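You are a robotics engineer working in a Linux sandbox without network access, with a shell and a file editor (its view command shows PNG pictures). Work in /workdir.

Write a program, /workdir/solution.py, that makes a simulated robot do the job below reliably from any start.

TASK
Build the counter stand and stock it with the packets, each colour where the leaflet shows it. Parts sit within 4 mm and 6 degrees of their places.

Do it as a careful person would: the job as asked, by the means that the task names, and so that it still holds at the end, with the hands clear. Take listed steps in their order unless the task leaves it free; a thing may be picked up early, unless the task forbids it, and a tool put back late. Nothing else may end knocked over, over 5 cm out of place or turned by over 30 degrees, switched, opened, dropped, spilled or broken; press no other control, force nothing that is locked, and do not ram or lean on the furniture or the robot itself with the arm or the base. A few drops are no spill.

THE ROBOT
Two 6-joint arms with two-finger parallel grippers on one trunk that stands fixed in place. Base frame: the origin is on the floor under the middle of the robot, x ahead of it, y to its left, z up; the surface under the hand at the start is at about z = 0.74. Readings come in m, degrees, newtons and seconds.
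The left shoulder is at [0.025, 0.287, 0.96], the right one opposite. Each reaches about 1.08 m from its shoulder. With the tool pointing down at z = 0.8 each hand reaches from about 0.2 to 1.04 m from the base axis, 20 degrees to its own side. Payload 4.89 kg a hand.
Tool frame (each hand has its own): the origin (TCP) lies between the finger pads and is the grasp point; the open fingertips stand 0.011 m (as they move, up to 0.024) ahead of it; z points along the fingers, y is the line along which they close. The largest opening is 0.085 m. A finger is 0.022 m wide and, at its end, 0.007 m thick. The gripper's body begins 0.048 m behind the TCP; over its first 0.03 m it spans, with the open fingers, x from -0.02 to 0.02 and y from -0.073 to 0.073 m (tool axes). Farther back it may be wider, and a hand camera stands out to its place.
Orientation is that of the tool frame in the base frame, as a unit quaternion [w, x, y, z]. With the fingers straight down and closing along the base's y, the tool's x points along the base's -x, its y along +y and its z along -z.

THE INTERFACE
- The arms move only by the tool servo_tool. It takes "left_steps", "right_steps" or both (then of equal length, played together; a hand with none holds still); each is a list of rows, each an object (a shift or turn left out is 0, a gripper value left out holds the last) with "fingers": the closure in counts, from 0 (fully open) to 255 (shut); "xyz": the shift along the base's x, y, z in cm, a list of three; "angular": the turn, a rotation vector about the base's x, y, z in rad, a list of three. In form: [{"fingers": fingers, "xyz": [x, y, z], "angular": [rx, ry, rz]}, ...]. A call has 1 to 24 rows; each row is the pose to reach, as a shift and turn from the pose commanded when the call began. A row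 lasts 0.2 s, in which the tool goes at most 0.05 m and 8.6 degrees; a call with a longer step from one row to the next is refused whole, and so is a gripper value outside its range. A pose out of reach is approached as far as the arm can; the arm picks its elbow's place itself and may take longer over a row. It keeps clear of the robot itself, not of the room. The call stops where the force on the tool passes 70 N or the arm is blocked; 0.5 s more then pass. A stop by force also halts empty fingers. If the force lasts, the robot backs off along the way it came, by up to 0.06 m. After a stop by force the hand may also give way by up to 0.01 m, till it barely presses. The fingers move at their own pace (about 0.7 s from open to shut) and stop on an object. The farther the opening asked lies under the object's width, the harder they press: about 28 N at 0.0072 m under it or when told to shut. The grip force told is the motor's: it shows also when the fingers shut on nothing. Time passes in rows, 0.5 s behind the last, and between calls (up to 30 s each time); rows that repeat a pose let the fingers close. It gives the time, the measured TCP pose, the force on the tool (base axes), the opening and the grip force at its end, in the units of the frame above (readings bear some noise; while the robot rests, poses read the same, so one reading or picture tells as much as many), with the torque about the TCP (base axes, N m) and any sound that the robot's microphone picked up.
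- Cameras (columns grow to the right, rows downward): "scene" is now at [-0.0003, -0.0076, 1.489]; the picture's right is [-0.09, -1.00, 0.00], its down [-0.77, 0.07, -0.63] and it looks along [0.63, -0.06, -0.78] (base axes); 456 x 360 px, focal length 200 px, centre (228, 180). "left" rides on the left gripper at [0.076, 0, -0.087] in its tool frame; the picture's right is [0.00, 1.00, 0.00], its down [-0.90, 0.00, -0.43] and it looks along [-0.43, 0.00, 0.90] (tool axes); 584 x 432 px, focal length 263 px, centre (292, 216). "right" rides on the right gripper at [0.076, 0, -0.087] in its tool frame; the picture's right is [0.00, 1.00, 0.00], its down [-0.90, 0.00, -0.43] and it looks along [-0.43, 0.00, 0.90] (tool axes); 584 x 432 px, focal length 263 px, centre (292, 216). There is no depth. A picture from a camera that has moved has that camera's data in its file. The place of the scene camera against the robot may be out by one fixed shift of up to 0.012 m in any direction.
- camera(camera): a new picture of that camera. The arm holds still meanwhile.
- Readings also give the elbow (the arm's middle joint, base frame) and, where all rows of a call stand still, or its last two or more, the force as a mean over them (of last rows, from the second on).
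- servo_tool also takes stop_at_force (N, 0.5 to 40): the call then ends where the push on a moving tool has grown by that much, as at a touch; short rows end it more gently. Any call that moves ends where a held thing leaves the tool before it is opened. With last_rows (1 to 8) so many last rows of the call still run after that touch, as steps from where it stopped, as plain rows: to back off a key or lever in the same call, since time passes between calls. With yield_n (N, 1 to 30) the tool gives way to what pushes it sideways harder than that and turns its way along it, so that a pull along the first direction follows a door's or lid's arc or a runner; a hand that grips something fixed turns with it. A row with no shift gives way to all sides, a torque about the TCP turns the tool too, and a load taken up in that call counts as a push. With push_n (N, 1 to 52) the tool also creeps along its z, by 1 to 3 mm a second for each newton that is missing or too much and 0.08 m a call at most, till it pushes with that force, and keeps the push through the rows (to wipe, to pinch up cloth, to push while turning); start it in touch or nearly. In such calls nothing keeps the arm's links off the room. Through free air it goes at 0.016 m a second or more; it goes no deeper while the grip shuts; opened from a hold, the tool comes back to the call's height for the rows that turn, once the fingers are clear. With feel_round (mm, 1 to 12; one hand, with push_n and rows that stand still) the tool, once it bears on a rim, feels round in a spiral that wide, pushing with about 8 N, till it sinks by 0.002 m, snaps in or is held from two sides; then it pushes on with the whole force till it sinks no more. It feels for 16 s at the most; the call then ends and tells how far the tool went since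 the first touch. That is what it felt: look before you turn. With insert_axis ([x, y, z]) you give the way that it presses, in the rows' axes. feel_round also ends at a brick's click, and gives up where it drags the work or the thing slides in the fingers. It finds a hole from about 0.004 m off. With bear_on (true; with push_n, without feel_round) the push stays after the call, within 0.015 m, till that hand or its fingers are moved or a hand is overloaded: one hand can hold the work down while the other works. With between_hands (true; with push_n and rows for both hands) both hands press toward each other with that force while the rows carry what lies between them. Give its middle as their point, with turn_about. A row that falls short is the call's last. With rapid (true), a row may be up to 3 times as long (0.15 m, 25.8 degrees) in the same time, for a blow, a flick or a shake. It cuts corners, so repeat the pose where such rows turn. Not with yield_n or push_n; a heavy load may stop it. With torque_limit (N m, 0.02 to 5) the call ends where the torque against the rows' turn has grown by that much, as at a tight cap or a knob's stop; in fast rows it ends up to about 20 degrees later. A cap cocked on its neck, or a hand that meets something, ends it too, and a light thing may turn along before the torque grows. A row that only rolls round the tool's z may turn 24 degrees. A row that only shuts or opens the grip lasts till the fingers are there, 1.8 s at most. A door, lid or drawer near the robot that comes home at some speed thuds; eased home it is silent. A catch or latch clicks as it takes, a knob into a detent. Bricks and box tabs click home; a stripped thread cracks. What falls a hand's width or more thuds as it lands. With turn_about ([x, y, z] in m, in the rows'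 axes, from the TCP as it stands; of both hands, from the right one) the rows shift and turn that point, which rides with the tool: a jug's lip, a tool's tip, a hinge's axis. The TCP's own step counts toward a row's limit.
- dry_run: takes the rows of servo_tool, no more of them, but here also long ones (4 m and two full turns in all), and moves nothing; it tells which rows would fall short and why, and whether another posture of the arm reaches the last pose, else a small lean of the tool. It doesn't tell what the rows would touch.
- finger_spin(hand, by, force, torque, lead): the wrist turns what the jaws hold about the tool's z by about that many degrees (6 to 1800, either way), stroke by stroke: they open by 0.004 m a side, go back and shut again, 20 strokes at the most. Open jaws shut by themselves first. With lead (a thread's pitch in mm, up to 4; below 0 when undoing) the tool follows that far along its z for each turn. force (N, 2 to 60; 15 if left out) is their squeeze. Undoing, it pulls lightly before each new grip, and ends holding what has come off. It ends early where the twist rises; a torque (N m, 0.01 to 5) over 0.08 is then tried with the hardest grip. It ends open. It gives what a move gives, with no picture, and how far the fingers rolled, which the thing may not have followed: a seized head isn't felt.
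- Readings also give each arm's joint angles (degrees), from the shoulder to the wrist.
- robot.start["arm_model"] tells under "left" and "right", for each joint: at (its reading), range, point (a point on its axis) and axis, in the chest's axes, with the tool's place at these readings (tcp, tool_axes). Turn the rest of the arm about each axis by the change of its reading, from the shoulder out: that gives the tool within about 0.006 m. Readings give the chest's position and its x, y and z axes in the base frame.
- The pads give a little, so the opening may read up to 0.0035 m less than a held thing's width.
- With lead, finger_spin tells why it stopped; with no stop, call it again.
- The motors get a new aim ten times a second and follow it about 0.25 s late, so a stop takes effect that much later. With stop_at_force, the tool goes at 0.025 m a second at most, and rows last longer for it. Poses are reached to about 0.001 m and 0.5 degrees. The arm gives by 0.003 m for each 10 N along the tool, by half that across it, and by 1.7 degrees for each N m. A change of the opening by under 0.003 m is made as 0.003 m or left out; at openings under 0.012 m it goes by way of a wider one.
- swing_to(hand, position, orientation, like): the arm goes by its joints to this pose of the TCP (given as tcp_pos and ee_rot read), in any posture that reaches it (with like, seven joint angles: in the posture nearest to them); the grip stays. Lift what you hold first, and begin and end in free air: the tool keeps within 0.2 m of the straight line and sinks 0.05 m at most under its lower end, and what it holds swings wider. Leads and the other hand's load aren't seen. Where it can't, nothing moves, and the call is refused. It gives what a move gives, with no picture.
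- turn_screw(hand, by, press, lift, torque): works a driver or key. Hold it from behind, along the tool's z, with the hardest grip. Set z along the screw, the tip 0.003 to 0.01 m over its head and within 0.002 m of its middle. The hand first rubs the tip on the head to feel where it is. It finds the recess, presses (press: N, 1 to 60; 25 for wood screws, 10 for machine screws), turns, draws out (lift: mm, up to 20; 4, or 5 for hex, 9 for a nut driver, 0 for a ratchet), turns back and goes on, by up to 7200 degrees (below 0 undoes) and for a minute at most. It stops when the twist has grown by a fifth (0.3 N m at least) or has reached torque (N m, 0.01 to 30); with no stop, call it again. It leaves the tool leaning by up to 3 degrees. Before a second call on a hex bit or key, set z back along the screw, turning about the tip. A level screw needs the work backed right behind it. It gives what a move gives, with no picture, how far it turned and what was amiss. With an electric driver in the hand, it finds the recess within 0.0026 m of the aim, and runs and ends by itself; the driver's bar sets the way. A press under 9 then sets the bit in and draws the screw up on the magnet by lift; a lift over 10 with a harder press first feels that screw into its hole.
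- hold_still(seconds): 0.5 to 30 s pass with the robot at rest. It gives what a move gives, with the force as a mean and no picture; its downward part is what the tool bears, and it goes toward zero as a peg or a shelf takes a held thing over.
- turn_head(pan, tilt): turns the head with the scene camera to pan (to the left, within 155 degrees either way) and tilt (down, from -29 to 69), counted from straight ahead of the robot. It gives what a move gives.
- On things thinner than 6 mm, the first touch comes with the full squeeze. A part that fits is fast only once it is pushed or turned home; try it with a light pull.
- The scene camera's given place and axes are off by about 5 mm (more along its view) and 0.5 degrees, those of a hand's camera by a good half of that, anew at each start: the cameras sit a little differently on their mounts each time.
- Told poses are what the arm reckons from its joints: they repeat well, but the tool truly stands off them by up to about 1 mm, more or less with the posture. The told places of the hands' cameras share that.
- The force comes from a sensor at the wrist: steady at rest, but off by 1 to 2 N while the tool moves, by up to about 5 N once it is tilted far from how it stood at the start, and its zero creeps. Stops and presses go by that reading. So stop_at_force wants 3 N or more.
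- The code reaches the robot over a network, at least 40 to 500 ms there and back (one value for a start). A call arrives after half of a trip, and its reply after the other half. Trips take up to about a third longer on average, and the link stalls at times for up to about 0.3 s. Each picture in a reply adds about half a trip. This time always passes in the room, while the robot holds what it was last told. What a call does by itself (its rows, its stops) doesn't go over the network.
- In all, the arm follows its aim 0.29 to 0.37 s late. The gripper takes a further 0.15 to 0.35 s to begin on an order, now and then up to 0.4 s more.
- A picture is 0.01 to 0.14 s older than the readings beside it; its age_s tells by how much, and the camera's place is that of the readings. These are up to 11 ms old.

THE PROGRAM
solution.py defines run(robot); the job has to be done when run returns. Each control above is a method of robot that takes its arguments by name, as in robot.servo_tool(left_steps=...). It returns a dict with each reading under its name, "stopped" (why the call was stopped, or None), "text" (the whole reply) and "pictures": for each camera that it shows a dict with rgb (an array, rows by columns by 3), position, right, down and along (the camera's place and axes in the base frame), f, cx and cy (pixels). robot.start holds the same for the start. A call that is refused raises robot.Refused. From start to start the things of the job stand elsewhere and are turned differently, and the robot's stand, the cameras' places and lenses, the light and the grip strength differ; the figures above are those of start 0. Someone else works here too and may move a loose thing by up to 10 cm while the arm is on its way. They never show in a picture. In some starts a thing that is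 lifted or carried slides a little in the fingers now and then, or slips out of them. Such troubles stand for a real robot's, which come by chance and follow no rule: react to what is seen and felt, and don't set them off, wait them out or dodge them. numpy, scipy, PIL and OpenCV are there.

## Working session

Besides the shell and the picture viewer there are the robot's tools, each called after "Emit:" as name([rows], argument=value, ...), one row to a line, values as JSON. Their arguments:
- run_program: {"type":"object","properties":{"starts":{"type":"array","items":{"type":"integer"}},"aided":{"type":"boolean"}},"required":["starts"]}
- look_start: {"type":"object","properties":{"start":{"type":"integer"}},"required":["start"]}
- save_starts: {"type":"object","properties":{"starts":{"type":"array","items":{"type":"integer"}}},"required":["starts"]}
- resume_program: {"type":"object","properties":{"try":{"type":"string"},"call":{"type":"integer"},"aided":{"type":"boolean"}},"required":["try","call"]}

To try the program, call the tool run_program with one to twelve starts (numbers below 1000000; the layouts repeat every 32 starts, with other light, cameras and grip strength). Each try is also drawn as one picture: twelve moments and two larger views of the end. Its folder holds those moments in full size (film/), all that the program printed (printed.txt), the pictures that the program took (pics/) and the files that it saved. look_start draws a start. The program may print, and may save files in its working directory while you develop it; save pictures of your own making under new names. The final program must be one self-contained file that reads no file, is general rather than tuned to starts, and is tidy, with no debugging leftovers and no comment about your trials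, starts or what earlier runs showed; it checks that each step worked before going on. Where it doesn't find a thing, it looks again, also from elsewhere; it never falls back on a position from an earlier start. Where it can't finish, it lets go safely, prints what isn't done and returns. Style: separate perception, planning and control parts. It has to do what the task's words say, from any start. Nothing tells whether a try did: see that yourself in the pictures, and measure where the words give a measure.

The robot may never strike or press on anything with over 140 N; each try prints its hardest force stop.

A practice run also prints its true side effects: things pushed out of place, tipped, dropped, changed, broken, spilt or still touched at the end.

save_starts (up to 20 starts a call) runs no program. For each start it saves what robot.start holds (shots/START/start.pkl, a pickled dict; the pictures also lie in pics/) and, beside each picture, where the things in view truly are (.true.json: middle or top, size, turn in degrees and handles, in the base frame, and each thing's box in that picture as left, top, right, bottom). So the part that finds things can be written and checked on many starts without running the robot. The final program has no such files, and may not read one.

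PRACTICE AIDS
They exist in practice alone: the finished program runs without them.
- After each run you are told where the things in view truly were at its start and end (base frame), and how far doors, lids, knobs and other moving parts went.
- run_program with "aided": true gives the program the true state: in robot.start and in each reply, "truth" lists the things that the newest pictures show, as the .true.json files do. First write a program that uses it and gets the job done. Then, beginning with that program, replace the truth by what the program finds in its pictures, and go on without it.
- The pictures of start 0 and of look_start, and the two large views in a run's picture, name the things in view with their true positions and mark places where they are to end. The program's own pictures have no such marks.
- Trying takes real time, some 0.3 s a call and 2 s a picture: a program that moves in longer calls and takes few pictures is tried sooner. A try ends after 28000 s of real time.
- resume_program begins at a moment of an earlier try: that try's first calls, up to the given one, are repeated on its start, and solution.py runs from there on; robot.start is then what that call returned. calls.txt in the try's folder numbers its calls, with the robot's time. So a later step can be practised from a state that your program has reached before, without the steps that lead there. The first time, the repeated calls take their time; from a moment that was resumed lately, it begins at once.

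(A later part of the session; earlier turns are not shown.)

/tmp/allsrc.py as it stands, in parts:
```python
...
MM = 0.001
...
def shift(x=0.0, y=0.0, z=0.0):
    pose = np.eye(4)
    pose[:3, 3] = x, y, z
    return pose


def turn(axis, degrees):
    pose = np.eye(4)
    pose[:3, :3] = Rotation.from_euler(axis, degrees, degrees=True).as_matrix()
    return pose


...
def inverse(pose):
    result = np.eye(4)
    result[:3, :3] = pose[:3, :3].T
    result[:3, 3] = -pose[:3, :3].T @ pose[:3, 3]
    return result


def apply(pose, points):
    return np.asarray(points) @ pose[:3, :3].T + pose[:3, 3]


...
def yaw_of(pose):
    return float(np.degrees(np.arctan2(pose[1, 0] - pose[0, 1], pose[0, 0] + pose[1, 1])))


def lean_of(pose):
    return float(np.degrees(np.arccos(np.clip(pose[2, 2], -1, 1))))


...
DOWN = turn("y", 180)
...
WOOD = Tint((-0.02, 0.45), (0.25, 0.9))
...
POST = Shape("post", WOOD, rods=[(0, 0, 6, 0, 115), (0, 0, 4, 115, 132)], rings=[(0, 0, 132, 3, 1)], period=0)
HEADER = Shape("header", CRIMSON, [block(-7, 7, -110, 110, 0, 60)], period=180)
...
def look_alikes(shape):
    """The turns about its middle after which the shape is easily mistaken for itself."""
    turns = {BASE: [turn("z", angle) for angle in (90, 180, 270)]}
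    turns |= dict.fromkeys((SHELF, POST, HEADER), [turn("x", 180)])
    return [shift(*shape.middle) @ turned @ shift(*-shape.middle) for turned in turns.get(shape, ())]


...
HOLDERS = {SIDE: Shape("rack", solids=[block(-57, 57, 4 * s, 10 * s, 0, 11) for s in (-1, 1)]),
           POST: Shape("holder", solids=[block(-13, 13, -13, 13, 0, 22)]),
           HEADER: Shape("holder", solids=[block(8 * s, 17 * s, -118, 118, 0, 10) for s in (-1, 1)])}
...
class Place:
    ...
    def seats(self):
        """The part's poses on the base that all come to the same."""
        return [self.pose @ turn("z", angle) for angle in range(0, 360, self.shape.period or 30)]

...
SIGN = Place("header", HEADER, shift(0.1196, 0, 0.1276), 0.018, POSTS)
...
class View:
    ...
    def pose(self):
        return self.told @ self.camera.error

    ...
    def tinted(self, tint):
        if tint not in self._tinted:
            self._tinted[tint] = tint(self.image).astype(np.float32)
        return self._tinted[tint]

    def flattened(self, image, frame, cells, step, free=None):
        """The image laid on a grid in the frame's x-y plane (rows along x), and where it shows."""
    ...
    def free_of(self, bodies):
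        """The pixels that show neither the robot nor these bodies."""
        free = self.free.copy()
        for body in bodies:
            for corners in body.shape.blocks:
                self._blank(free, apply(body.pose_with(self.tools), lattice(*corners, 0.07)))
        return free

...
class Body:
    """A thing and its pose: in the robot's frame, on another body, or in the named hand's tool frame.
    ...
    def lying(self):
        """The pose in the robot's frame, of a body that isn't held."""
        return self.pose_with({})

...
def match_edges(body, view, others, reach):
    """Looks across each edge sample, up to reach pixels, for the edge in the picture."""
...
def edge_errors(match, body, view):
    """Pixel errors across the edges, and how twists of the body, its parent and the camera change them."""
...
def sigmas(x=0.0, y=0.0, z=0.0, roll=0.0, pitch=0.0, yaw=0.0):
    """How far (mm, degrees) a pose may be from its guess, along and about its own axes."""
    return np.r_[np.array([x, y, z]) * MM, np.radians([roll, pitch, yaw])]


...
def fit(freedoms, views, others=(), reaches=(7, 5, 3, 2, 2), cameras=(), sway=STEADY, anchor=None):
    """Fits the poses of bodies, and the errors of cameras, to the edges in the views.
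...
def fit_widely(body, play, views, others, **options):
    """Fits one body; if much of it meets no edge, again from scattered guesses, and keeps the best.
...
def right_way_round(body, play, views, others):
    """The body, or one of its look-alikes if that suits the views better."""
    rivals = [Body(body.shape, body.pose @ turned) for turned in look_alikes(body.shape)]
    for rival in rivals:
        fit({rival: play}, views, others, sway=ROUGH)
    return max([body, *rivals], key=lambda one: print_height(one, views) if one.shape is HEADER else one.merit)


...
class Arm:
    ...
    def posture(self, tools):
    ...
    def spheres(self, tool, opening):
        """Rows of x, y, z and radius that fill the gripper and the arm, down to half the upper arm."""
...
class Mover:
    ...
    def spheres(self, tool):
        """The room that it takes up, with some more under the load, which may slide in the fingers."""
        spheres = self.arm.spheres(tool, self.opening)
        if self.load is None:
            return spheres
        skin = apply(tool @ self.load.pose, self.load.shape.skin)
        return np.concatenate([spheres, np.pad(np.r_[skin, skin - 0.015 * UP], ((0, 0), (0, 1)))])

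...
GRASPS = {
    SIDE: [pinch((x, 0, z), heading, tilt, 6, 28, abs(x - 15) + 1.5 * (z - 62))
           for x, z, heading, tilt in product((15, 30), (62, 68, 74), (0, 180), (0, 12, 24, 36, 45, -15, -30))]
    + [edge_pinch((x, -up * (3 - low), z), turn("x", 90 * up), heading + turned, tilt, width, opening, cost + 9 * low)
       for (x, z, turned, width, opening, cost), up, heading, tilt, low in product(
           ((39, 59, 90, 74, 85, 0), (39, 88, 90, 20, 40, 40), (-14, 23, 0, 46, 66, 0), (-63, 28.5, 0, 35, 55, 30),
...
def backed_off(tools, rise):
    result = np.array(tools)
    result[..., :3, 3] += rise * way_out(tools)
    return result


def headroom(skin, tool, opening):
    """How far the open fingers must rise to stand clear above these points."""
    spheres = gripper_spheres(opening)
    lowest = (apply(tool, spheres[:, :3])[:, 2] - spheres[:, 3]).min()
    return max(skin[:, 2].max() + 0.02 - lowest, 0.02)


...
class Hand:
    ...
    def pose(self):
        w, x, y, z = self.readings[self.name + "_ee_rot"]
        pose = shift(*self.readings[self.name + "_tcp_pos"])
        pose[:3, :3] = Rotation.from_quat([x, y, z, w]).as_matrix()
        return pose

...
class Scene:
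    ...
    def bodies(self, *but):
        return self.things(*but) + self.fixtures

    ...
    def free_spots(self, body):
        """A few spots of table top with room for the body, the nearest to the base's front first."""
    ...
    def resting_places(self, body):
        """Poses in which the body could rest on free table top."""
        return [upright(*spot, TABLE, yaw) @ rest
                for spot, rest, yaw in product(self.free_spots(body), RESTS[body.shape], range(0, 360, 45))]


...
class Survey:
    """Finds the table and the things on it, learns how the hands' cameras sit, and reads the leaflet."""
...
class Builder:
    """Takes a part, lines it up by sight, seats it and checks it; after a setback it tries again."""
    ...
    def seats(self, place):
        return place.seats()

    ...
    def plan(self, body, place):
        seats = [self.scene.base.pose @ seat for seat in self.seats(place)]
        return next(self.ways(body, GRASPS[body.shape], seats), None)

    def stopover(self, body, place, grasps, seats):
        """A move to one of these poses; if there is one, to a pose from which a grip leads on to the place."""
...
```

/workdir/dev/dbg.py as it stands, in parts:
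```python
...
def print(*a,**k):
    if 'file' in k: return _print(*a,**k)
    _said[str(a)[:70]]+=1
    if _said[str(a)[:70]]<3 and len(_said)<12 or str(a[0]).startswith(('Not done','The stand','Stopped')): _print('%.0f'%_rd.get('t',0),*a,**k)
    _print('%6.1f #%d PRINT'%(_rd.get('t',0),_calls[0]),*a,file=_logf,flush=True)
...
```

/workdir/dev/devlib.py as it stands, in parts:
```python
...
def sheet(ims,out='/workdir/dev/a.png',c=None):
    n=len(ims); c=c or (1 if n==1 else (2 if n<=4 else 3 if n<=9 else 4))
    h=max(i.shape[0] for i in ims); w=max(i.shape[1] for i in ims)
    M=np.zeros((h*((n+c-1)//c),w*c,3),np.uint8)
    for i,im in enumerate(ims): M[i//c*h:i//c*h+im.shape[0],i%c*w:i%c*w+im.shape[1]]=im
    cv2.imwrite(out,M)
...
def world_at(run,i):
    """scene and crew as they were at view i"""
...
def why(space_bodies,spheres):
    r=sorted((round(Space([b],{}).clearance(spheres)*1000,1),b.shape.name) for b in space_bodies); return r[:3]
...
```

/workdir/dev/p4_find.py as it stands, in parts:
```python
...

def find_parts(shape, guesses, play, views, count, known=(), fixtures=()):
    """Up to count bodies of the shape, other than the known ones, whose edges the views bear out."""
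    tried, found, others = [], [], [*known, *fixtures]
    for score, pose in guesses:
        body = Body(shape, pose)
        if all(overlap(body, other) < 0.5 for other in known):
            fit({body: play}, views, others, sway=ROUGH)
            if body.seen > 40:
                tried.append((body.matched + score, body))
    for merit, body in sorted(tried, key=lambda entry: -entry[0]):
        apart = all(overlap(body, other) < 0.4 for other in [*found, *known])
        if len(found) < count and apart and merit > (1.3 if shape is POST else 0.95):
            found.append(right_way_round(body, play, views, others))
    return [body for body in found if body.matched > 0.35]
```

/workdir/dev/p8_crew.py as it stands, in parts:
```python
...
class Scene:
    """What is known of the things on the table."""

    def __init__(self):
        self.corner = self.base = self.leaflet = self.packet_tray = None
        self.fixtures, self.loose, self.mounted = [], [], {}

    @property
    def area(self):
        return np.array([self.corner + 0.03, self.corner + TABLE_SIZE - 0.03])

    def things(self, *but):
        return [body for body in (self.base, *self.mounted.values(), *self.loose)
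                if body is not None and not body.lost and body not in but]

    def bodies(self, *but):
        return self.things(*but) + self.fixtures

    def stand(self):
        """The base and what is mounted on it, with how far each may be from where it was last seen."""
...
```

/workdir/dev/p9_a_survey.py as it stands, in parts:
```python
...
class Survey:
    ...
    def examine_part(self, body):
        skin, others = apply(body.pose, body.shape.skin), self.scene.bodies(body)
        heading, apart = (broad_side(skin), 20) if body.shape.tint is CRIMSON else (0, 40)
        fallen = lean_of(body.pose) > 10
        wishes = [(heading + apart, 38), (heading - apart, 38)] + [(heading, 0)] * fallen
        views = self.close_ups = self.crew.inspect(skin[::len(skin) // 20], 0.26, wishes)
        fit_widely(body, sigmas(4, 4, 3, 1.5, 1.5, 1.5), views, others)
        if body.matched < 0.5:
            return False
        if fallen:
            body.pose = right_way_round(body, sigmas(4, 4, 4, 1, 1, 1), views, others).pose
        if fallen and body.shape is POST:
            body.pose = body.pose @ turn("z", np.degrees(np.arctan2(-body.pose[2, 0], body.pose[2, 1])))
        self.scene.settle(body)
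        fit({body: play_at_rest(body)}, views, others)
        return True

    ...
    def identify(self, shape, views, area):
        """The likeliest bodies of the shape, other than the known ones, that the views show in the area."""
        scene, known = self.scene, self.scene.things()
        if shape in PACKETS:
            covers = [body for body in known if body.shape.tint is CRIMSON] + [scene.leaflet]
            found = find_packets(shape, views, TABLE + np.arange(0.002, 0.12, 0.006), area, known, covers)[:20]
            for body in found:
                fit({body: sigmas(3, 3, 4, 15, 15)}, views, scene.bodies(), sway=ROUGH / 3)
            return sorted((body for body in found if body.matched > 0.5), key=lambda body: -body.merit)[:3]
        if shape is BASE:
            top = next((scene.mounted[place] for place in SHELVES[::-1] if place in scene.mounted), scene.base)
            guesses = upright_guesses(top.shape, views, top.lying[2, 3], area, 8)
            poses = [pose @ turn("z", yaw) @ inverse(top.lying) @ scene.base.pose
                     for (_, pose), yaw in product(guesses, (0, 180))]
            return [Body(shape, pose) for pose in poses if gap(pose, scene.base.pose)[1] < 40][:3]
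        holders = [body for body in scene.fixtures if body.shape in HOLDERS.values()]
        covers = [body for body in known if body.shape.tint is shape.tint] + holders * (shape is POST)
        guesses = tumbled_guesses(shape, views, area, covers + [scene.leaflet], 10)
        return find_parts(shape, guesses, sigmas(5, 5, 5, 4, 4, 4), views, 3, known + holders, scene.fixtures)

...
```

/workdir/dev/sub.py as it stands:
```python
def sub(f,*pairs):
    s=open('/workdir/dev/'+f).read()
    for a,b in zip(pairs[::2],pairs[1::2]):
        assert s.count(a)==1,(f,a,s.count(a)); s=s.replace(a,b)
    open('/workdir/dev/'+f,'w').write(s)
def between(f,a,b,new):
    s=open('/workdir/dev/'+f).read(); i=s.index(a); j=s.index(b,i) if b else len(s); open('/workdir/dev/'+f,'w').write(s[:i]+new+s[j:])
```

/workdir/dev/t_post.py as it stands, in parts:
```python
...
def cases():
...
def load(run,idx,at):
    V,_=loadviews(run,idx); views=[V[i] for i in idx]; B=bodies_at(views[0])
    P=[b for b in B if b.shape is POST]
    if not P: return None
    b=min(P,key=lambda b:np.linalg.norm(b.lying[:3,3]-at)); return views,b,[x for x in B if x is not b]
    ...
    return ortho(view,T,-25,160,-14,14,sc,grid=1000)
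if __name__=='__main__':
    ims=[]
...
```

View /workdir/dev/a.png

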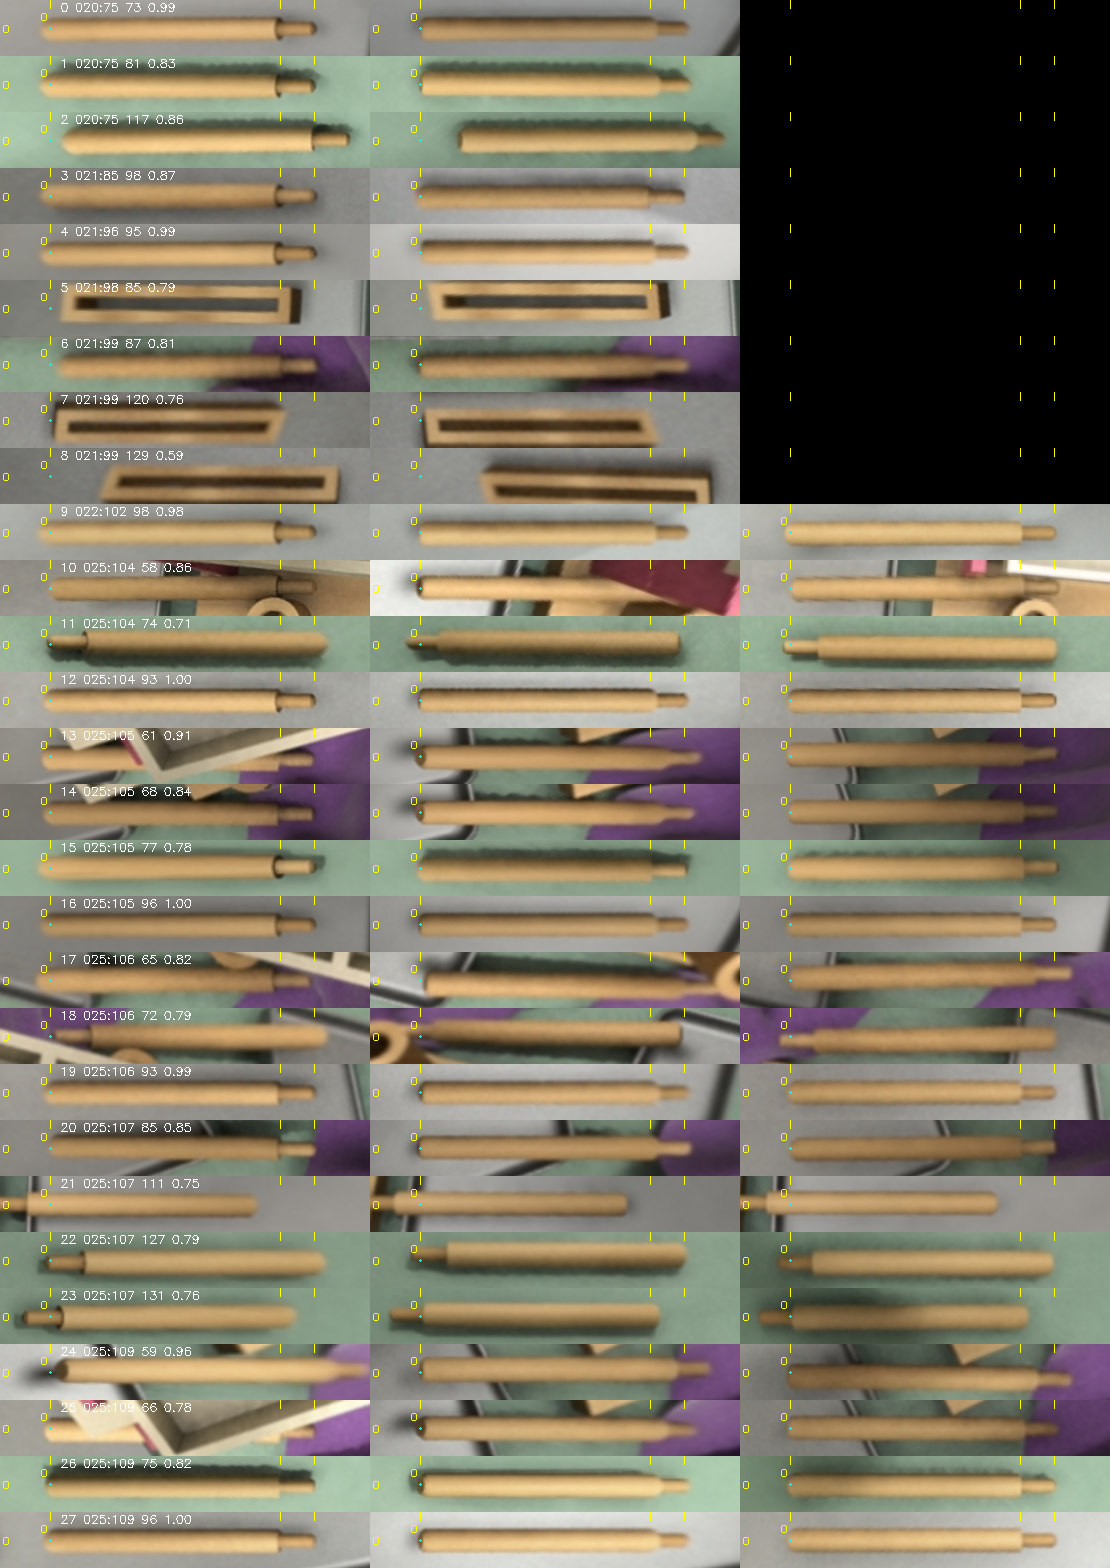

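```bash
cd /workdir/dev; cat > /tmp/t.py <<'E'
exec(open('/workdir/dev/t_post.py').read().split('if __name__')[0])
def prof(body,views,others):
    step=MM; tot=0; cnt=0
    for view in views:
        eye=apply(inverse(body.lying),view.pose[:3,3])
        frame=body.lying@turn('z',np.degrees(np.arctan2(eye[1],eye[0])))@turn('y',-90)@shift(-.05,-.01)
        sh,shown=view.flattened(view.tinted(WOOD),frame,(233,21),step,view.free_of([o for o in others if o.shape.tint]))
        tot=tot+(sh-.5)*shown
    x=np.arange(233)-50; y=np.abs(np.arange(21)-10)
    T=np.full((153,21),-1.,np.float32); T[10:125,4:17]=1; T[125:143,6:15]=1; T[10:125,[4,16]]=0; T[125:143,[6,14]]=0
    S=np.array([cv2.matchTemplate(tot.astype(np.float32),t,cv2.TM_CCORR)[:,0] for t in (T,T[::-1].copy())])
    return S
def edges(body,views,others):
    S=np.zeros((2,41))
    for o,t in enumerate([np.eye(4)]+look_alikes(POST)):
        for k in range(41):
            b=Body(POST,body.pose@shift(z=(k-20)*.002)@t)
            for v in views:
                m=match_edges(b,v,others,2)
                if m is None: continue
                e,_=edge_errors(m,b,v); S[o,k]+=(np.minimum(m.weights*3,1)*np.exp(-(e/1.0)**2)-.4).sum()
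    return S
for k,c in enumerate(cases()):
    r=load(*c)
    if r is None or k in (5,7,8): continue
    views,b,others=r; fit_widely(b,sigmas(4,4,3,1.5,1.5,1.5),views,others); b=right_way_round(b,sigmas(4,4,4,1,1,1),views,others)
    S=prof(b,views,others); E=edges(b,views,others)
    print(k,'tint',S.max(1).argmax(),S.argmax(1)-40,'%.0f'%np.ptp(S.max(1)),'edge',E.max(1).argmax(),(E.argmax(1)-20)*2,'%.0f'%np.ptp(E.max(1)))
E
python3 /tmp/t.py
```

```text
0 tint 0 [ 0 -2] 149 edge 0 [  0 -16] 24
1 tint 0 [ 0 -3] 175 edge 0 [  0 -16] 12
2 tint 0 [19  7] 160 edge 0 [ 8 -8] 2
3 tint 0 [-1 -2] 130 edge 0 [  0 -12] 17
4 tint 0 [-1 -2] 123 edge 0 [  0 -14] 22
6 tint 0 [ 0 -1] 122 edge 0 [  0 -16] 14
9 tint 0 [-1 -2] 238 edge 0 [  0 -16] 32
10 tint 1 [ -1 -17] 142 edge 0 [0 2] 6
11 tint 1 [ 1 -1] 173 edge 1 [ 4 -2] 11
12 tint 0 [ 0 -1] 267 edge 0 [  0 -14] 36
13 tint 0 [-1 -3] 203 edge 0 [-2 -2] 15
14 tint 0 [-1 -3] 254 edge 0 [  0 -14] 21
15 tint 0 [ 0 -1] 264 edge 0 [ 0 -4] 12
16 tint 0 [-1 -2] 235 edge 0 [  0 -16] 31
17 tint 0 [-4 -6] 48 edge 0 [18 34] 2
18 tint 1 [8 2] 82 edge 1 [-2  0] 3
19 tint 0 [ 0 -1] 212 edge 0 [  0 -16] 34
20 tint 0 [ 0 -1] 155 edge 0 [0 0] 10
21 tint 1 [-16 -29] 11 edge 1 [-28 -28] 7
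22 tint 1 [ 0 -2] 87 edge 0 [-36  -6] 2
23 tint 1 [-13 -14] 264 edge 1 [-12 -14] 11
24 tint 1 [3 0] 14 edge 1 [14  0] 2
25 tint 0 [-1 -2] 168 edge 0 [  0 -14] 21
26 tint 0 [ 0 -1] 272 edge 0 [  0 -14] 24
27 tint 0 [ 0 -1] 231 edge 0 [  0 -16] 34
```

```bash
cd /workdir/dev; cat > /tmp/t.py <<'E'
exec(open('/workdir/dev/t_post.py').read().split('if __name__')[0])
C=cases(); ims=[]
for k in (10,17,18,21,22,24):
    views,body,others=load(*C[k]); fit_widely(body,sigmas(4,4,3,1.5,1.5,1.5),views,others); body=right_way_round(body,sigmas(4,4,4,1,1,1),views,others)
    for view in views:
        eye=apply(inverse(body.lying),view.pose[:3,3])
        frame=body.lying@turn('z',np.degrees(np.arctan2(eye[1],eye[0])))@turn('y',-90)@shift(-.05,-.01)
        sh,shown=view.flattened(view.tinted(WOOD),frame,(233,21),MM,view.free_of([o for o in others if o.shape.tint]))
        im,_=view.flattened(view.image,frame,(233,21),MM)
        a=np.stack([sh*255,sh*255,np.where(shown,sh*255,160)],-1)
        ims.append(cv2.resize(np.concatenate([im[:,:,::-1],a],1).transpose(1,0,2).clip(0,255).astype(np.uint8),None,fx=2,fy=2))
sheet(ims,c=3)
E
python3 /tmp/t.py
```

```text
(no output)
```

View /workdir/dev/a.png

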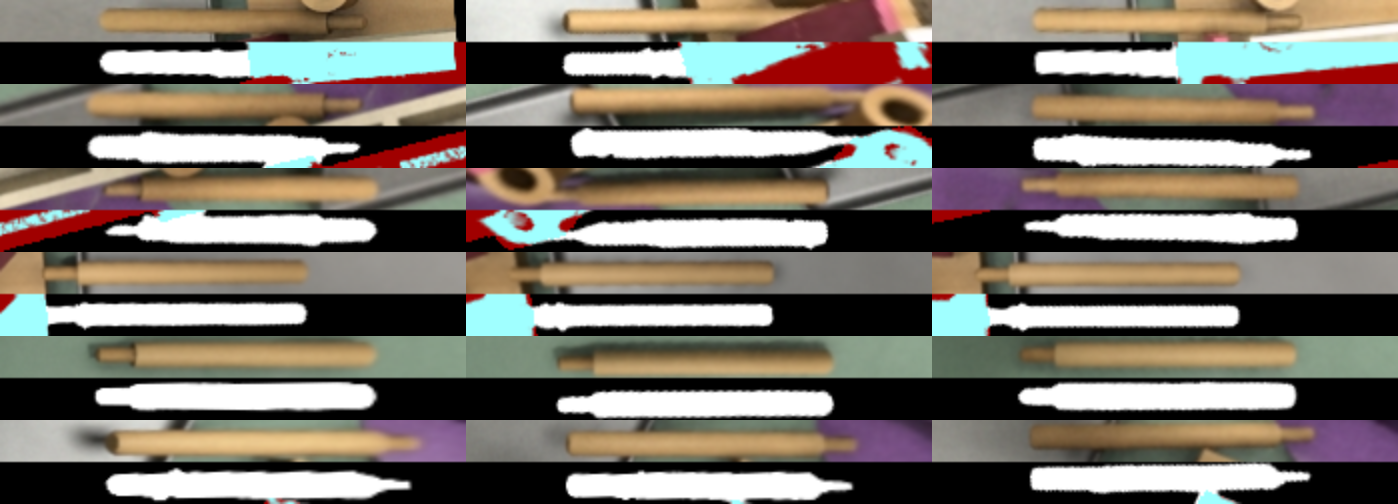

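```bash
cd /workdir/dev; cat > /tmp/s.py <<'E'
exec(open('/workdir/dev/sub.py').read())
sub('p4_find.py','''def find_parts(''','''def by_its_ends(post, views, covers):
    """The post's pose, slid along itself or turned end over end to suit the width that the views show along it."""
    stations, slides = np.arange(-50, 183), np.arange(-35, 36)
    along = stations - slides[:, None]
    profiles = np.interp([along, 132 - along], (-1, 1, 114, 116, 131, 133), (0, 1, 1, 0.62, 0.62, 0))
    misfits = 0.03 * np.abs(slides) + [[0], [1]]
    for view in views:
        x, y, _ = apply(inverse(post.pose), view.pose[:3, 3])
        strip = post.pose @ turn("z", np.degrees(np.arctan2(y, x))) @ turn("y", -90) @ shift(stations[0] * MM, -0.011)
        share, shown = view.flattened(view.tinted(WOOD), strip, (len(stations), 23), MM, view.free_of(covers))
        widths, seen = share.sum(1), shown.all(1)
        shaft = widths[seen & (np.abs(stations - 66) < 45)]
        if len(shaft) > 15 and np.median(shaft) > 8:
            misfits = misfits + np.abs(profiles - widths / np.median(shaft))[..., seen].sum(-1)
    flipped, slide = np.unravel_index(misfits.argmin(), misfits.shape)
    return post.pose @ shift(z=slides[slide] * MM) @ (look_alikes(POST)[0] if flipped else np.eye(4))


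def find_parts(''')
E
python3 /tmp/s.py; cat > /tmp/t.py <<'E'
exec(open('/workdir/dev/t_post.py').read().split('if __name__')[0])
import inspect
src=open('/workdir/dev/p4_find.py').read(); src=src[src.index('def by_its_ends'):src.index('def find_parts')].replace('    flipped, slide','    print("%.1f"%np.ptp(misfits.min(1)),end=" ")\n    flipped, slide'); exec(src)
for k,c in enumerate(cases()):
    r=load(*c)
    if r is None or k in (5,7,8): continue
    views,b,others=r; fit_widely(b,sigmas(4,4,3,1.5,1.5,1.5),views,others); b=right_way_round(b,sigmas(4,4,4,1,1,1),views,others)
    p=by_its_ends(b,views,[o for o in others if o.shape.tint or o.shape in HOLDERS.values()])
    d=inverse(b.pose)@p; print(k,'flip' if d[2,2]<0 else '','%.0f'%((apply(d,POST.middle)-POST.middle)[2]*1000),end=' | ')
E
python3 /tmp/t.py
```

```text
21.4 0  -0 | 19.8 1  -0 | 16.0 2  17 | 19.4 3  -1 | 20.6 4  -0 | 16.1 6  -1 | 31.9 9  -0 | 11.4 10  1 | 23.1 11 flip -2 | 32.1 12  0 | 15.0 13  -1 | 21.2 14  -1 | 29.8 15  0 | 32.5 16  -0 | 9.8 17  2 | 9.2 18 flip -1 | 31.7 19  -0 | 18.7 20  -0 | 15.9 21 flip -30 | 23.4 22 flip -2 | 27.2 23 flip -14 | 4.3 24  4 | 12.9 25  -1 | 29.5 26  -1 | 32.9 27  -0 | 
```

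```bash
cd /workdir/dev; cat > /tmp/s.py <<'E'
exec(open('/workdir/dev/sub.py').read())
sub('p9_a_survey.py','''        if fallen and body.shape is POST:
''','''        if fallen and body.shape is POST:
            body.pose = by_its_ends(body, views, self.scene.things(body) + self.scene.holders)
            fit({body: sigmas(3, 3, 1, 2, 2)}, views, others)
''','''        holders = [body for body in scene.fixtures if body.shape in HOLDERS.values()]
''','''        holders = scene.holders
''')
sub('p8_crew.py','''    def things(self''','''    @property
    def holders(self):
        return [body for body in self.fixtures if body.shape in HOLDERS.values()]

    def things(self''')
E
python3 /tmp/s.py; f=/workdir/runs/025_start104/log.txt; n=$(grep -n "FILL header" $f | head -1 | cut -d: -f1); sed -n "$n,+230p" $f | grep -v "  view\|shelf  \|side  \|post  \|base  \|  fit \|GOAL\|CAN_SET" | cut -c1-185 | head -75
```

```text
 764.7 #342 FILL header
 764.7 #342 GRIP_SERVES header
 764.7 #342 FETCH header
 764.7 #342 EXAMINE header
 764.7 #342 PARK left
 770.7 #343   L 19 f None  (440.0 559.5 1039.8 yaw -0.0 lean 0.2) d [ 0.  -0.5 -0.2] F [-0.4  0.  -0.3] w 35.5 g 0.1
 774.7 #344   R 14 f 0  (898.5 -280.7 895.1 yaw 15.1 lean 21.2) d [-0.69 -0.56  0.02] F [ 1.   0.4 -0.4] w 85.2 g 0.0
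 778.1 #346   R 9 f 0  (905.0 -235.7 895.2 yaw -29.8 lean 20.9) d [0.03 0.57 0.12] F [ 0.6  0.1 -0.7] w 85.2 g 0.1
 778.1 #347    wide [120, 121] 0.0s header  (955.7 -264.8 743.9 yaw -0.0 lean 0.2) by [ 0.33  0.37  0.18 -0.07 -0.19 -0.05] seen 176 m 0.94
 778.1 #347        header  (955.6 -264.8 743.7 yaw -0.0 lean 0.0) by [-0.01 -0.02  0.01 -0.03 -0.01  0.02] seen 176 m 0.95
 778.1 #347 RELAY header header
 778.1 #347 DRAG 
 781.7 #348   R 6 f 255  (960.2 -265.5 849.9 yaw 0.0 lean 14.9) d [ 0.2  -0.73  0.1 ] F [ 0.4  0.5 -0.6] w 0.0 g 17.8
 781.7 #349        header  (955.4 -264.9 743.7 yaw -0.0 lean 0.1) by [-0.16 -0.1  -0.   -0.01 -0.02 -0.04] seen 91 m 0.97
 783.6 #350   R 2 f None  (960.2 -265.3 850.0 yaw 0.0 lean 14.9) d [ 0.39 -0.45  0.2 ] F [ 0.7  0.4 -0.7] w 0.0 g 17.9
 785.4 #351   R 4 f None  (959.5 -263.8 834.8 yaw 0.0 lean 14.9) d [-0.31  1.05 -0.  ] F [0.8 0.3 0. ] w 0.0 g 17.6
 789.1 #352   R 21 f None {'stop_at_force': 3} (959.5 -265.1 829.5 yaw 0.0 lean 14.9) d [-0.31 -0.25  5.2 ] F [0.9 0.5 0.2] M [-0.05, 0.09, -0.02] w 0.0 g 11.9 stopped in row 15 (right 
 791.0 #353   R 5 f None {'push_n': 4} (946.6 -251.3 828.7 yaw 0.0 lean 15.1) d [ 1.08 -0.44 -0.8 ] F [ 0.4 -2.4  3.7] M [-0.04, 0.05, -0.01] w 0.0 g 18.0
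 792.7 #354   R 4 f None  (946.2 -250.7 846.1 yaw 0.0 lean 14.9) d [-0.4  0.6 -2.6] F [ 0.8 -0.2 -0.6] w 0.0 g 17.9
 792.7 #354 EXAMINE header
 794.7 #355   R 4 f 0  (885.0 -264.9 893.0 yaw 15.1 lean 21.0) d [-0.27  0.7  -2.09] F [ 1.   0.3 -1.4] w 85.2 g 0.0
 798.1 #357   R 9 f 0  (891.3 -221.0 894.4 yaw -29.9 lean 20.7) d [ 0.26  0.74 -0.69] F [ 0.9  0.2 -0.9] w 85.2 g 0.0
 798.1 #358    wide [123, 124] 1.4s header  (956.1 -263.8 743.9 yaw -0.0 lean 1.2) by [ 14.63 -13.2    0.23   0.    -1.22  -0.04] seen 160 m 0.97
 798.1 #358        header  (955.4 -264.1 743.7 yaw 0.0 lean 0.0) by [-0.01 -0.23 -0.   -0.05 -0.01  0.05] seen 157 m 0.97
 798.1 #358 RELAY header header
 798.1 #358 DRAG 
 803.3 #359   R 6 f 255  (960.1 -264.0 849.2 yaw -0.3 lean 15.1) d [ 0.26  0.03 -0.61] F [ 0.2  0.4 -0.4] w 0.0 g 18.4
 803.3 #360        header  (955.3 -263.9 743.7 yaw -0.0 lean 0.1) by [-0.14  0.12 -0.   -0.01 -0.06 -0.02] seen 91 m 0.98
 805.1 #361   R 2 f None  (960.1 -263.9 849.2 yaw -0.3 lean 15.1) d [ 0.48  0.   -0.62] F [ 0.2  0.3 -0.5] w 0.0 g 17.9
 806.8 #362   R 4 f None  (959.6 -264.0 834.4 yaw -0.3 lean 15.1) d [-0.02 -0.09 -0.42] F [ 1.   0.  -0.4] w 0.0 g 17.0
 810.7 #363   R 21 f None {'stop_at_force': 3} (959.5 -263.7 829.7 yaw 0.2 lean 15.1) d [-0.12  0.21  5.38] F [0.5 0.5 0.2] M [-0.06, 0.04, -0.03] w 0.0 g 18.0 stopped in row 15 (right 
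 812.7 #364   R 5 f None {'push_n': 4} (946.3 -250.9 828.9 yaw 0.2 lean 15.1) d [ 0.8  -1.23 -0.8 ] F [ 1.6 -2.4  5.1] M [-0.09, 0.17, -0.03] w 0.0 g 17.7
 814.4 #365   R 4 f None  (945.9 -249.5 846.3 yaw 0.2 lean 15.1) d [-0.4  1.4 -2.6] F [ 0.7  0.1 -1.3] w 0.0 g 17.6
 814.4 #365 EXAMINE header
 816.4 #366   R 4 f 0  (885.3 -263.9 893.3 yaw 15.2 lean 21.3) d [ 0.2   0.97 -1.78] F [ 0.8  0.1 -0.5] w 85.2 g 0.0
 819.9 #368   R 9 f 0  (890.8 -220.7 894.5 yaw -30.2 lean 21.1) d [-0.08  0.31 -0.58] F [ 0.9  0.3 -1.1] w 85.2 g 0.0
 819.9 #369    wide [126, 127] 1.3s header  (960.1 -263.3 746.6 yaw 0.2 lean 7.9) by [ 18.83 -13.39   2.88   0.19  -7.89   0.18] seen 204 m 0.87
 819.9 #369        header  (960.4 -263.4 746.6 yaw 0.2 lean 8.0) by [ 0.26 -0.09 -0.01  0.04 -0.1   0.  ] seen 204 m 0.85
 819.9 #369 RELAY header header
 819.9 #369 DRAG 
 825.0 #370   R 6 f 255  (960.7 -263.9 852.6 yaw -0.1 lean 14.9) d [ 0.08 -0.41 -0.76] F [ 0.4  0.1 -0.6] w 0.0 g 16.8
 825.0 #371        header  (960.1 -261.7 746.6 yaw 0.2 lean 7.8) by [-0.29  1.68  0.02  0.02  0.24  0.01] seen 130 m 0.43
 826.8 #372   R 2 f None  (961.0 -261.6 852.9 yaw -0.1 lean 14.9) d [ 0.31  0.23 -0.44] F [ 0.6 -0.1 -0.8] w 0.0 g 16.2
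 828.5 #373   R 4 f None  (960.9 -261.7 837.9 yaw -0.1 lean 14.9) d [ 0.21  0.13 -0.44] F [ 0.8  0.2 -0.2] w 0.0 g 16.7
 833.8 #374   R 21 f None {'stop_at_force': 3} (960.6 -261.8 829.7 yaw 0.0 lean 14.4) d [-0.09  0.03  1.86] F [1.1 0.1 0.1] M [-0.02, 0.12, -0.02] w 0.0 g 16.3 stopped in row 21 (right 
 835.7 #375   R 5 f None {'push_n': 4} (943.0 -263.3 828.5 yaw 0.0 lean 14.6) d [ 2.11  0.18 -1.22] F [2.1 1.5 3.9] M [0.0, 0.12, -0.03] w 0.0 g 12.0
 837.4 #376   R 4 f None  (942.2 -263.2 844.6 yaw 0.0 lean 14.4) d [-0.8  0.1 -3.9] F [ 0.7  0.2 -0.8] w 0.0 g 15.8
 837.4 #376 EXAMINE header
 839.4 #377   R 4 f 0  (883.3 -278.7 896.0 yaw 15.0 lean 21.1) d [-0.89 -0.35 -1.95] F [ 1.3  0.8 -0.6] w 85.2 g 0.1
 842.8 #379   R 9 f 0  (889.5 -234.3 897.2 yaw -29.7 lean 20.8) d [-0.47  0.18 -0.75] F [ 0.9  0.3 -0.8] w 85.2 g 0.0
 842.8 #380    wide [129, 130] 1.2s header  (956.4 -264.0 744.4 yaw 0.2 lean 1.8) by [15.54 -0.71 -4.37 -0.04  6.15 -0.01] seen 174 m 0.96
 842.8 #380        header  (955.4 -264.1 743.7 yaw 0.0 lean 0.1) by [ 0.01  0.05  0.   -0.05  0.   -0.18] seen 169 m 0.95
 842.8 #380 RELAY header header
 842.8 #380 DRAG 
 847.8 #381   R 6 f 255  (959.8 -264.3 848.9 yaw 0.2 lean 15.1) d [-0.04 -0.27 -0.93] F [ 0.5  0.4 -0.8] w 0.0 g 17.4
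 847.8 #382        header  (955.5 -264.2 743.7 yaw -0.0 lean 0.1) by [ 0.08 -0.12 -0.    0.   -0.05 -0.04] seen 91 m 0.97
 849.6 #383   R 2 f None  (959.8 -264.1 848.9 yaw 0.1 lean 15.1) d [-0.04  0.06 -0.93] F [ 0.4  0.4 -0.5] w 0.0 g 17.4
 851.3 #384   R 4 f None  (959.9 -263.9 834.4 yaw 0.1 lean 15.1) d [ 0.06  0.25 -0.43] F [ 0.7  0.  -0.3] w 0.0 g 17.9
 855.3 #385   R 21 f None {'stop_at_force': 3} (959.7 -264.3 829.6 yaw 0.1 lean 15.1) d [-0.14 -0.15  5.27] F [1.3 0.2 0.4] M [-0.01, 0.16, -0.01] w 0.0 g 12.5 stopped in row 16 (right 
 857.4 #386   R 6 f None {'push_n': 4} (946.8 -251.5 829.3 yaw 0.1 lean 15.2) d [ 1.32 -1.46 -0.3 ] F [ 1.4 -2.9  5.8] M [-0.1, 0.14, -0.01] w 0.0 g 11.9
 859.1 #387   R 4 f None  (946.6 -249.7 845.2 yaw 0.1 lean 15.1) d [-0.2  1.8 -4.1] F [ 0.7  0.3 -1. ] w 0.0 g 17.0
 859.1 #387   !! drag OutOfReach('the right hand fell short by 4 mm')
 859.1 #387   !! relay OutOfReach('the right hand fell short by 4 mm')
 859.1 #387   !! fetch OutOfReach('the right hand fell short by 4 mm')
 859.1 #387   !! fill OutOfReach('the right hand fell short by 4 mm')
 859.1 #387 PRINT header: the right hand fell short by 4 mm
 859.1 #387 RECOVER
 859.1 #387 PARK left
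 860.4 #388   L 2 f None  (440.0 559.7 1039.7 yaw -0.0 lean 0.2) d [ 0.  -0.3 -0.3] F [-0.6  0.1  0.1] w 35.5 g 0.1
 860.4 #388 WITHDRAW right
 860.4 #388 FILL header
 860.4 #388 GRIP_SERVES header
 860.4 #388 FETCH header
 860.4 #388 EXAMINE header
 862.5 #389   R 4 f 0  (884.8 -264.9 896.2 yaw 14.5 lean 21.2) d [-0.3  -0.03  1.12] F [ 1.2  0.4 -0.8] w 84.8 g 0.1
```

```bash
cd /workdir/dev; cat t5.py | head -50; cat > /tmp/t.py <<'E'
exec(open('/workdir/dev/devlib.py').read())
scene,crew,v=world_at('025:104',122); print(scene.corner)
b=Builder(crew,Survey(crew)); body=[x for x in scene.loose if x.shape is HEADER][0]
B=scene.bodies(body); seats=[scene.base.pose@s for s in SIGN.seats()]
for h in crew.hands:
  for g in GRASPS[HEADER]:
    r=[]
    for P in [body.pose]+seats:
        T=P@g.tool
        if T[2,2]>-.3: r.append(None); continue
        rise=headroom(apply(P,HEADER.skin),T,g.opening); po=h.arm.posture(T)
        r.append((round(float(min(po.slack,h.arm.posture(backed_off(T,.06)).slack))*1000),round(float(po.roll)),round(float(po.bend)),why(B,h.arm.spheres(T,g.opening))[0]))
    if r[0] and r[0][0]>0 and r[0][3][0]>-15 and h.side<0: print(h.name,'y%.0f'%(g.tool[1,3]*1000),'h%.0f t%.0f'%(yaw_of(g.tool@DOWN),lean_of(g.tool@DOWN)),r)
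print(b.plan(body,SIGN), len(scene.resting_places(body)), scene.free_spots(body), b.stopover(body,SIGN,GRASPS[HEADER],scene.resting_places(body)))
E
python3 /tmp/t.py | cut -c1-200
```

```text
exec(open('/workdir/dev/devlib.py').read())
class FakeRobot:
    def __init__(s,n): s.start=pickle.load(open(f'/workdir/shots/{n}/start.pkl','rb'))
def world(s):
    T=truth_bodies(start_truth(s)); scene=Scene(); crew=Crew(FakeRobot(s),scene); sv=Survey(crew)
    h=T['header'][0]; scene.corner=h.pose[:2,3]+[-.575,-.312]; scene.base=T['base'][0]
    for k in ('shelf','side','header','post'): scene.loose+=sorted(T[k],key=lambda b:b.pose[1,3])
    sv.furnish([Body(ROOM,shift(*scene.corner,TABLE)),Body(TRUNK,shift())])
    for t in T['packet']:
        b=Body(PACKETS[0],upright(*t['centre'][:2],t['centre'][2]-.009,wrap(t['yaw']+90,90))); b.t=t; scene.loose.append(b)
    return scene,crew,sv
def desc(m):
    t=m.grasp.tool; return '%s h%.0f t%.0f c%.0f'%('L' if m.arm.shoulder[1]>0 else 'R',yaw_of(t@DOWN),lean_of(t@DOWN),m.grasp.cost)
if __name__=='__main__':
  for s in map(int,sys.argv[1:]):
    scene,crew,sv=world(s); B=Builder(crew,sv); t0=time.time(); o=''
    for place in ASSEMBLY:
        bs=[b for b in scene.loose if b.shape is place.shape]
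        if not bs: continue
        body=bs[0]
        m=B.plan(body,place)
        if m is None:
            o+=' NO '+place.name
            B.take=lambda m:print('take',desc(m)); B.set_down=lambda r:print('down',r[:3,3],yaw_of(r),lean_of(r))
            B.relay(body,place)
        scene.mount(place,body,place.pose)
    t1=time.time()
    S=Stocker(crew,sv); S.examine=lambda b:None
    P=pockets([[PACKETS[0]]*3]*3)
    for b,place in zip([b for b in scene.loose],P):
        m=S.plan(b,place); o+=' | '+(desc(m) if m else 'NONE %s %s'%(place.name,b.t))
    print(s,'%.1f %.1f'%(t1-t0,time.time()-t1),o,flush=True)
[ 0.39 -0.59]
right y-0 h90 t0 [(7, -89, 0, (15.4, 'leaflet')), (-95, -69, 0, (45.7, 'trunk')), (-95, 111, 0, (45.7, 'trunk'))]
right y-1 h90 t15 [(17, -93, 15, (13.9, 'tray')), (-63, -72, 14, (53.5, 'shelf')), (-127, 115, -14, (32.9, 'trunk'))]
right y-2 h90 t30 [(24, -98, 30, (11.7, 'leaflet')), (-33, -75, 29, (53.0, 'shelf')), (-159, 121, -26, (21.8, 'trunk'))]
right y0 h-90 t0 [(7, 91, 0, (15.4, 'leaflet')), (-95, 111, 0, (45.7, 'trunk')), (-95, -69, 0, (45.7, 'trunk'))]
right y-1 h-90 t15 [(17, 87, 15, (13.9, 'tray')), (-63, 108, 14, (53.5, 'shelf')), (-127, -65, -14, (32.9, 'trunk'))]
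right y-2 h-90 t30 [(24, 82, 30, (11.7, 'leaflet')), (-33, 105, 29, (53.0, 'shelf')), (-159, -59, -26, (21.8, 'trunk'))]
right y-30 h90 t0 [(12, -91, 0, (15.4, 'leaflet')), (-82, -71, 0, (42.7, 'post')), (-109, 112, 0, (39.8, 'trunk'))]
right y-31 h90 t15 [(19, -95, 15, (13.9, 'tray')), (-51, -74, 14, (45.7, 'post')), (-143, 116, -14, (27.0, 'trunk'))]
right y-32 h90 t30 [(24, -100, 30, (-11.0, 'room')), (-22, -77, 29, (48.3, 'post')), (-176, 122, -26, (16.0, 'trunk'))]
right y-29 h90 t15 [(2, -86, -15, (13.9, 'tray')), (-112, -67, -14, (38.9, 'trunk')), (-76, 109, 14, (43.5, 'post'))]
right y-30 h-90 t0 [(12, 89, 0, (15.4, 'leaflet')), (-82, 109, 0, (42.7, 'post')), (-109, -68, 0, (39.8, 'trunk'))]
right y-29 h-90 t15 [(2, 94, -15, (13.9, 'tray')), (-112, 113, -14, (38.9, 'trunk')), (-76, -71, 14, (43.5, 'post'))]
right y-31 h-90 t15 [(19, 85, 15, (13.9, 'tray')), (-51, 106, 14, (45.7, 'post')), (-143, -64, -14, (27.0, 'trunk'))]
right y-32 h-90 t30 [(24, 80, 30, (-11.0, 'room')), (-22, 103, 29, (48.3, 'post')), (-176, -58, -26, (16.0, 'trunk'))]
right y30 h90 t0 [(1, -87, 0, (15.3, 'leaflet')), (-109, -68, 0, (39.8, 'trunk')), (-82, 109, 0, (42.7, 'post'))]
right y29 h90 t15 [(13, -91, 15, (13.9, 'tray')), (-76, -71, 14, (43.5, 'post')), (-112, 113, -14, (38.9, 'trunk'))]
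right y28 h90 t30 [(22, -95, 30, (11.7, 'leaflet')), (-44, -73, 29, (42.6, 'post')), (-142, 119, -27, (27.7, 'trunk'))]
right y27 h90 t42 [(26, -100, 42, (4.9, 'room')), (-21, -73, 41, (25.6, 'post')), (-165, 125, -36, (20.3, 'trunk'))]
right y30 h-90 t0 [(1, 93, 0, (15.3, 'leaflet')), (-109, 112, 0, (39.8, 'trunk')), (-82, -71, 0, (42.7, 'post'))]
right y29 h-90 t15 [(13, 89, 15, (13.9, 'tray')), (-76, 109, 14, (43.5, 'post')), (-112, -67, -14, (38.9, 'trunk'))]
right y28 h-90 t30 [(22, 85, 30, (11.7, 'leaflet')), (-44, 107, 29, (42.6, 'post')), (-142, -61, -27, (27.7, 'trunk'))]
right y27 h-90 t42 [(26, 80, 42, (4.9, 'room')), (-21, 107, 41, (42.8, 'post')), (-165, -55, -36, (20.3, 'trunk'))]
right y-55 h90 t0 [(15, -92, 0, (15.4, 'leaflet')), (-71, -72, 0, (23.7, 'post')), (-122, 114, 0, (25.6, 'post'))]
right y-56 h90 t15 [(20, -96, 15, (13.9, 'tray')), (-42, -76, 14, (25.3, 'post')), (-157, 118, -13, (22.1, 'trunk'))]
right y-54 h90 t15 [(7, -88, -15, (13.9, 'tray')), (-100, -68, -14, (23.4, 'post')), (-87, 111, 14, (24.9, 'post'))]
right y-55 h-90 t0 [(15, 88, 0, (15.4, 'leaflet')), (-71, 108, 0, (23.7, 'post')), (-122, -66, 0, (25.6, 'post'))]
right y-54 h-90 t15 [(7, 92, -15, (13.9, 'tray')), (-100, 112, -14, (23.4, 'post')), (-87, -69, 14, (24.9, 'post'))]
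right y-56 h-90 t15 [(20, 84, 15, (13.9, 'tray')), (-42, 104, 14, (25.3, 'post')), (-157, -62, -13, (22.1, 'trunk'))]
right y54 h90 t15 [(10, -89, 15, (13.9, 'tray')), (-87, -69, 14, (24.9, 'post')), (-100, 112, -14, (23.4, 'post'))]
right y53 h90 t30 [(21, -93, 30, (11.7, 'leaflet')), (-54, -71, 29, (25.7, 'post')), (-128, 118, -27, (24.5, 'post'))]
right y52 h90 t42 [(26, -98, 42, (7.6, 'leaflet')), (-30, -71, 40, (23.0, 'post')), (-151, 124, -37, (22.9, 'post'))]
right y54 h-90 t15 [(10, 91, 15, (13.9, 'tray')), (-87, 111, 14, (24.9, 'post')), (-100, -68, -14, (23.4, 'post'))]
right y53 h-90 t30 [(21, 87, 30, (11.7, 'leaflet')), (-54, 109, 29, (25.7, 'post')), (-128, -62, -27, (24.5, 'post'))]
right y52 h-90 t42 [(26, 82, 42, (7.6, 'leaflet')), (-30, 109, 40, (26.6, 'post')), (-151, -56, -37, (24.9, 'post'))]
None 0 [] None
```

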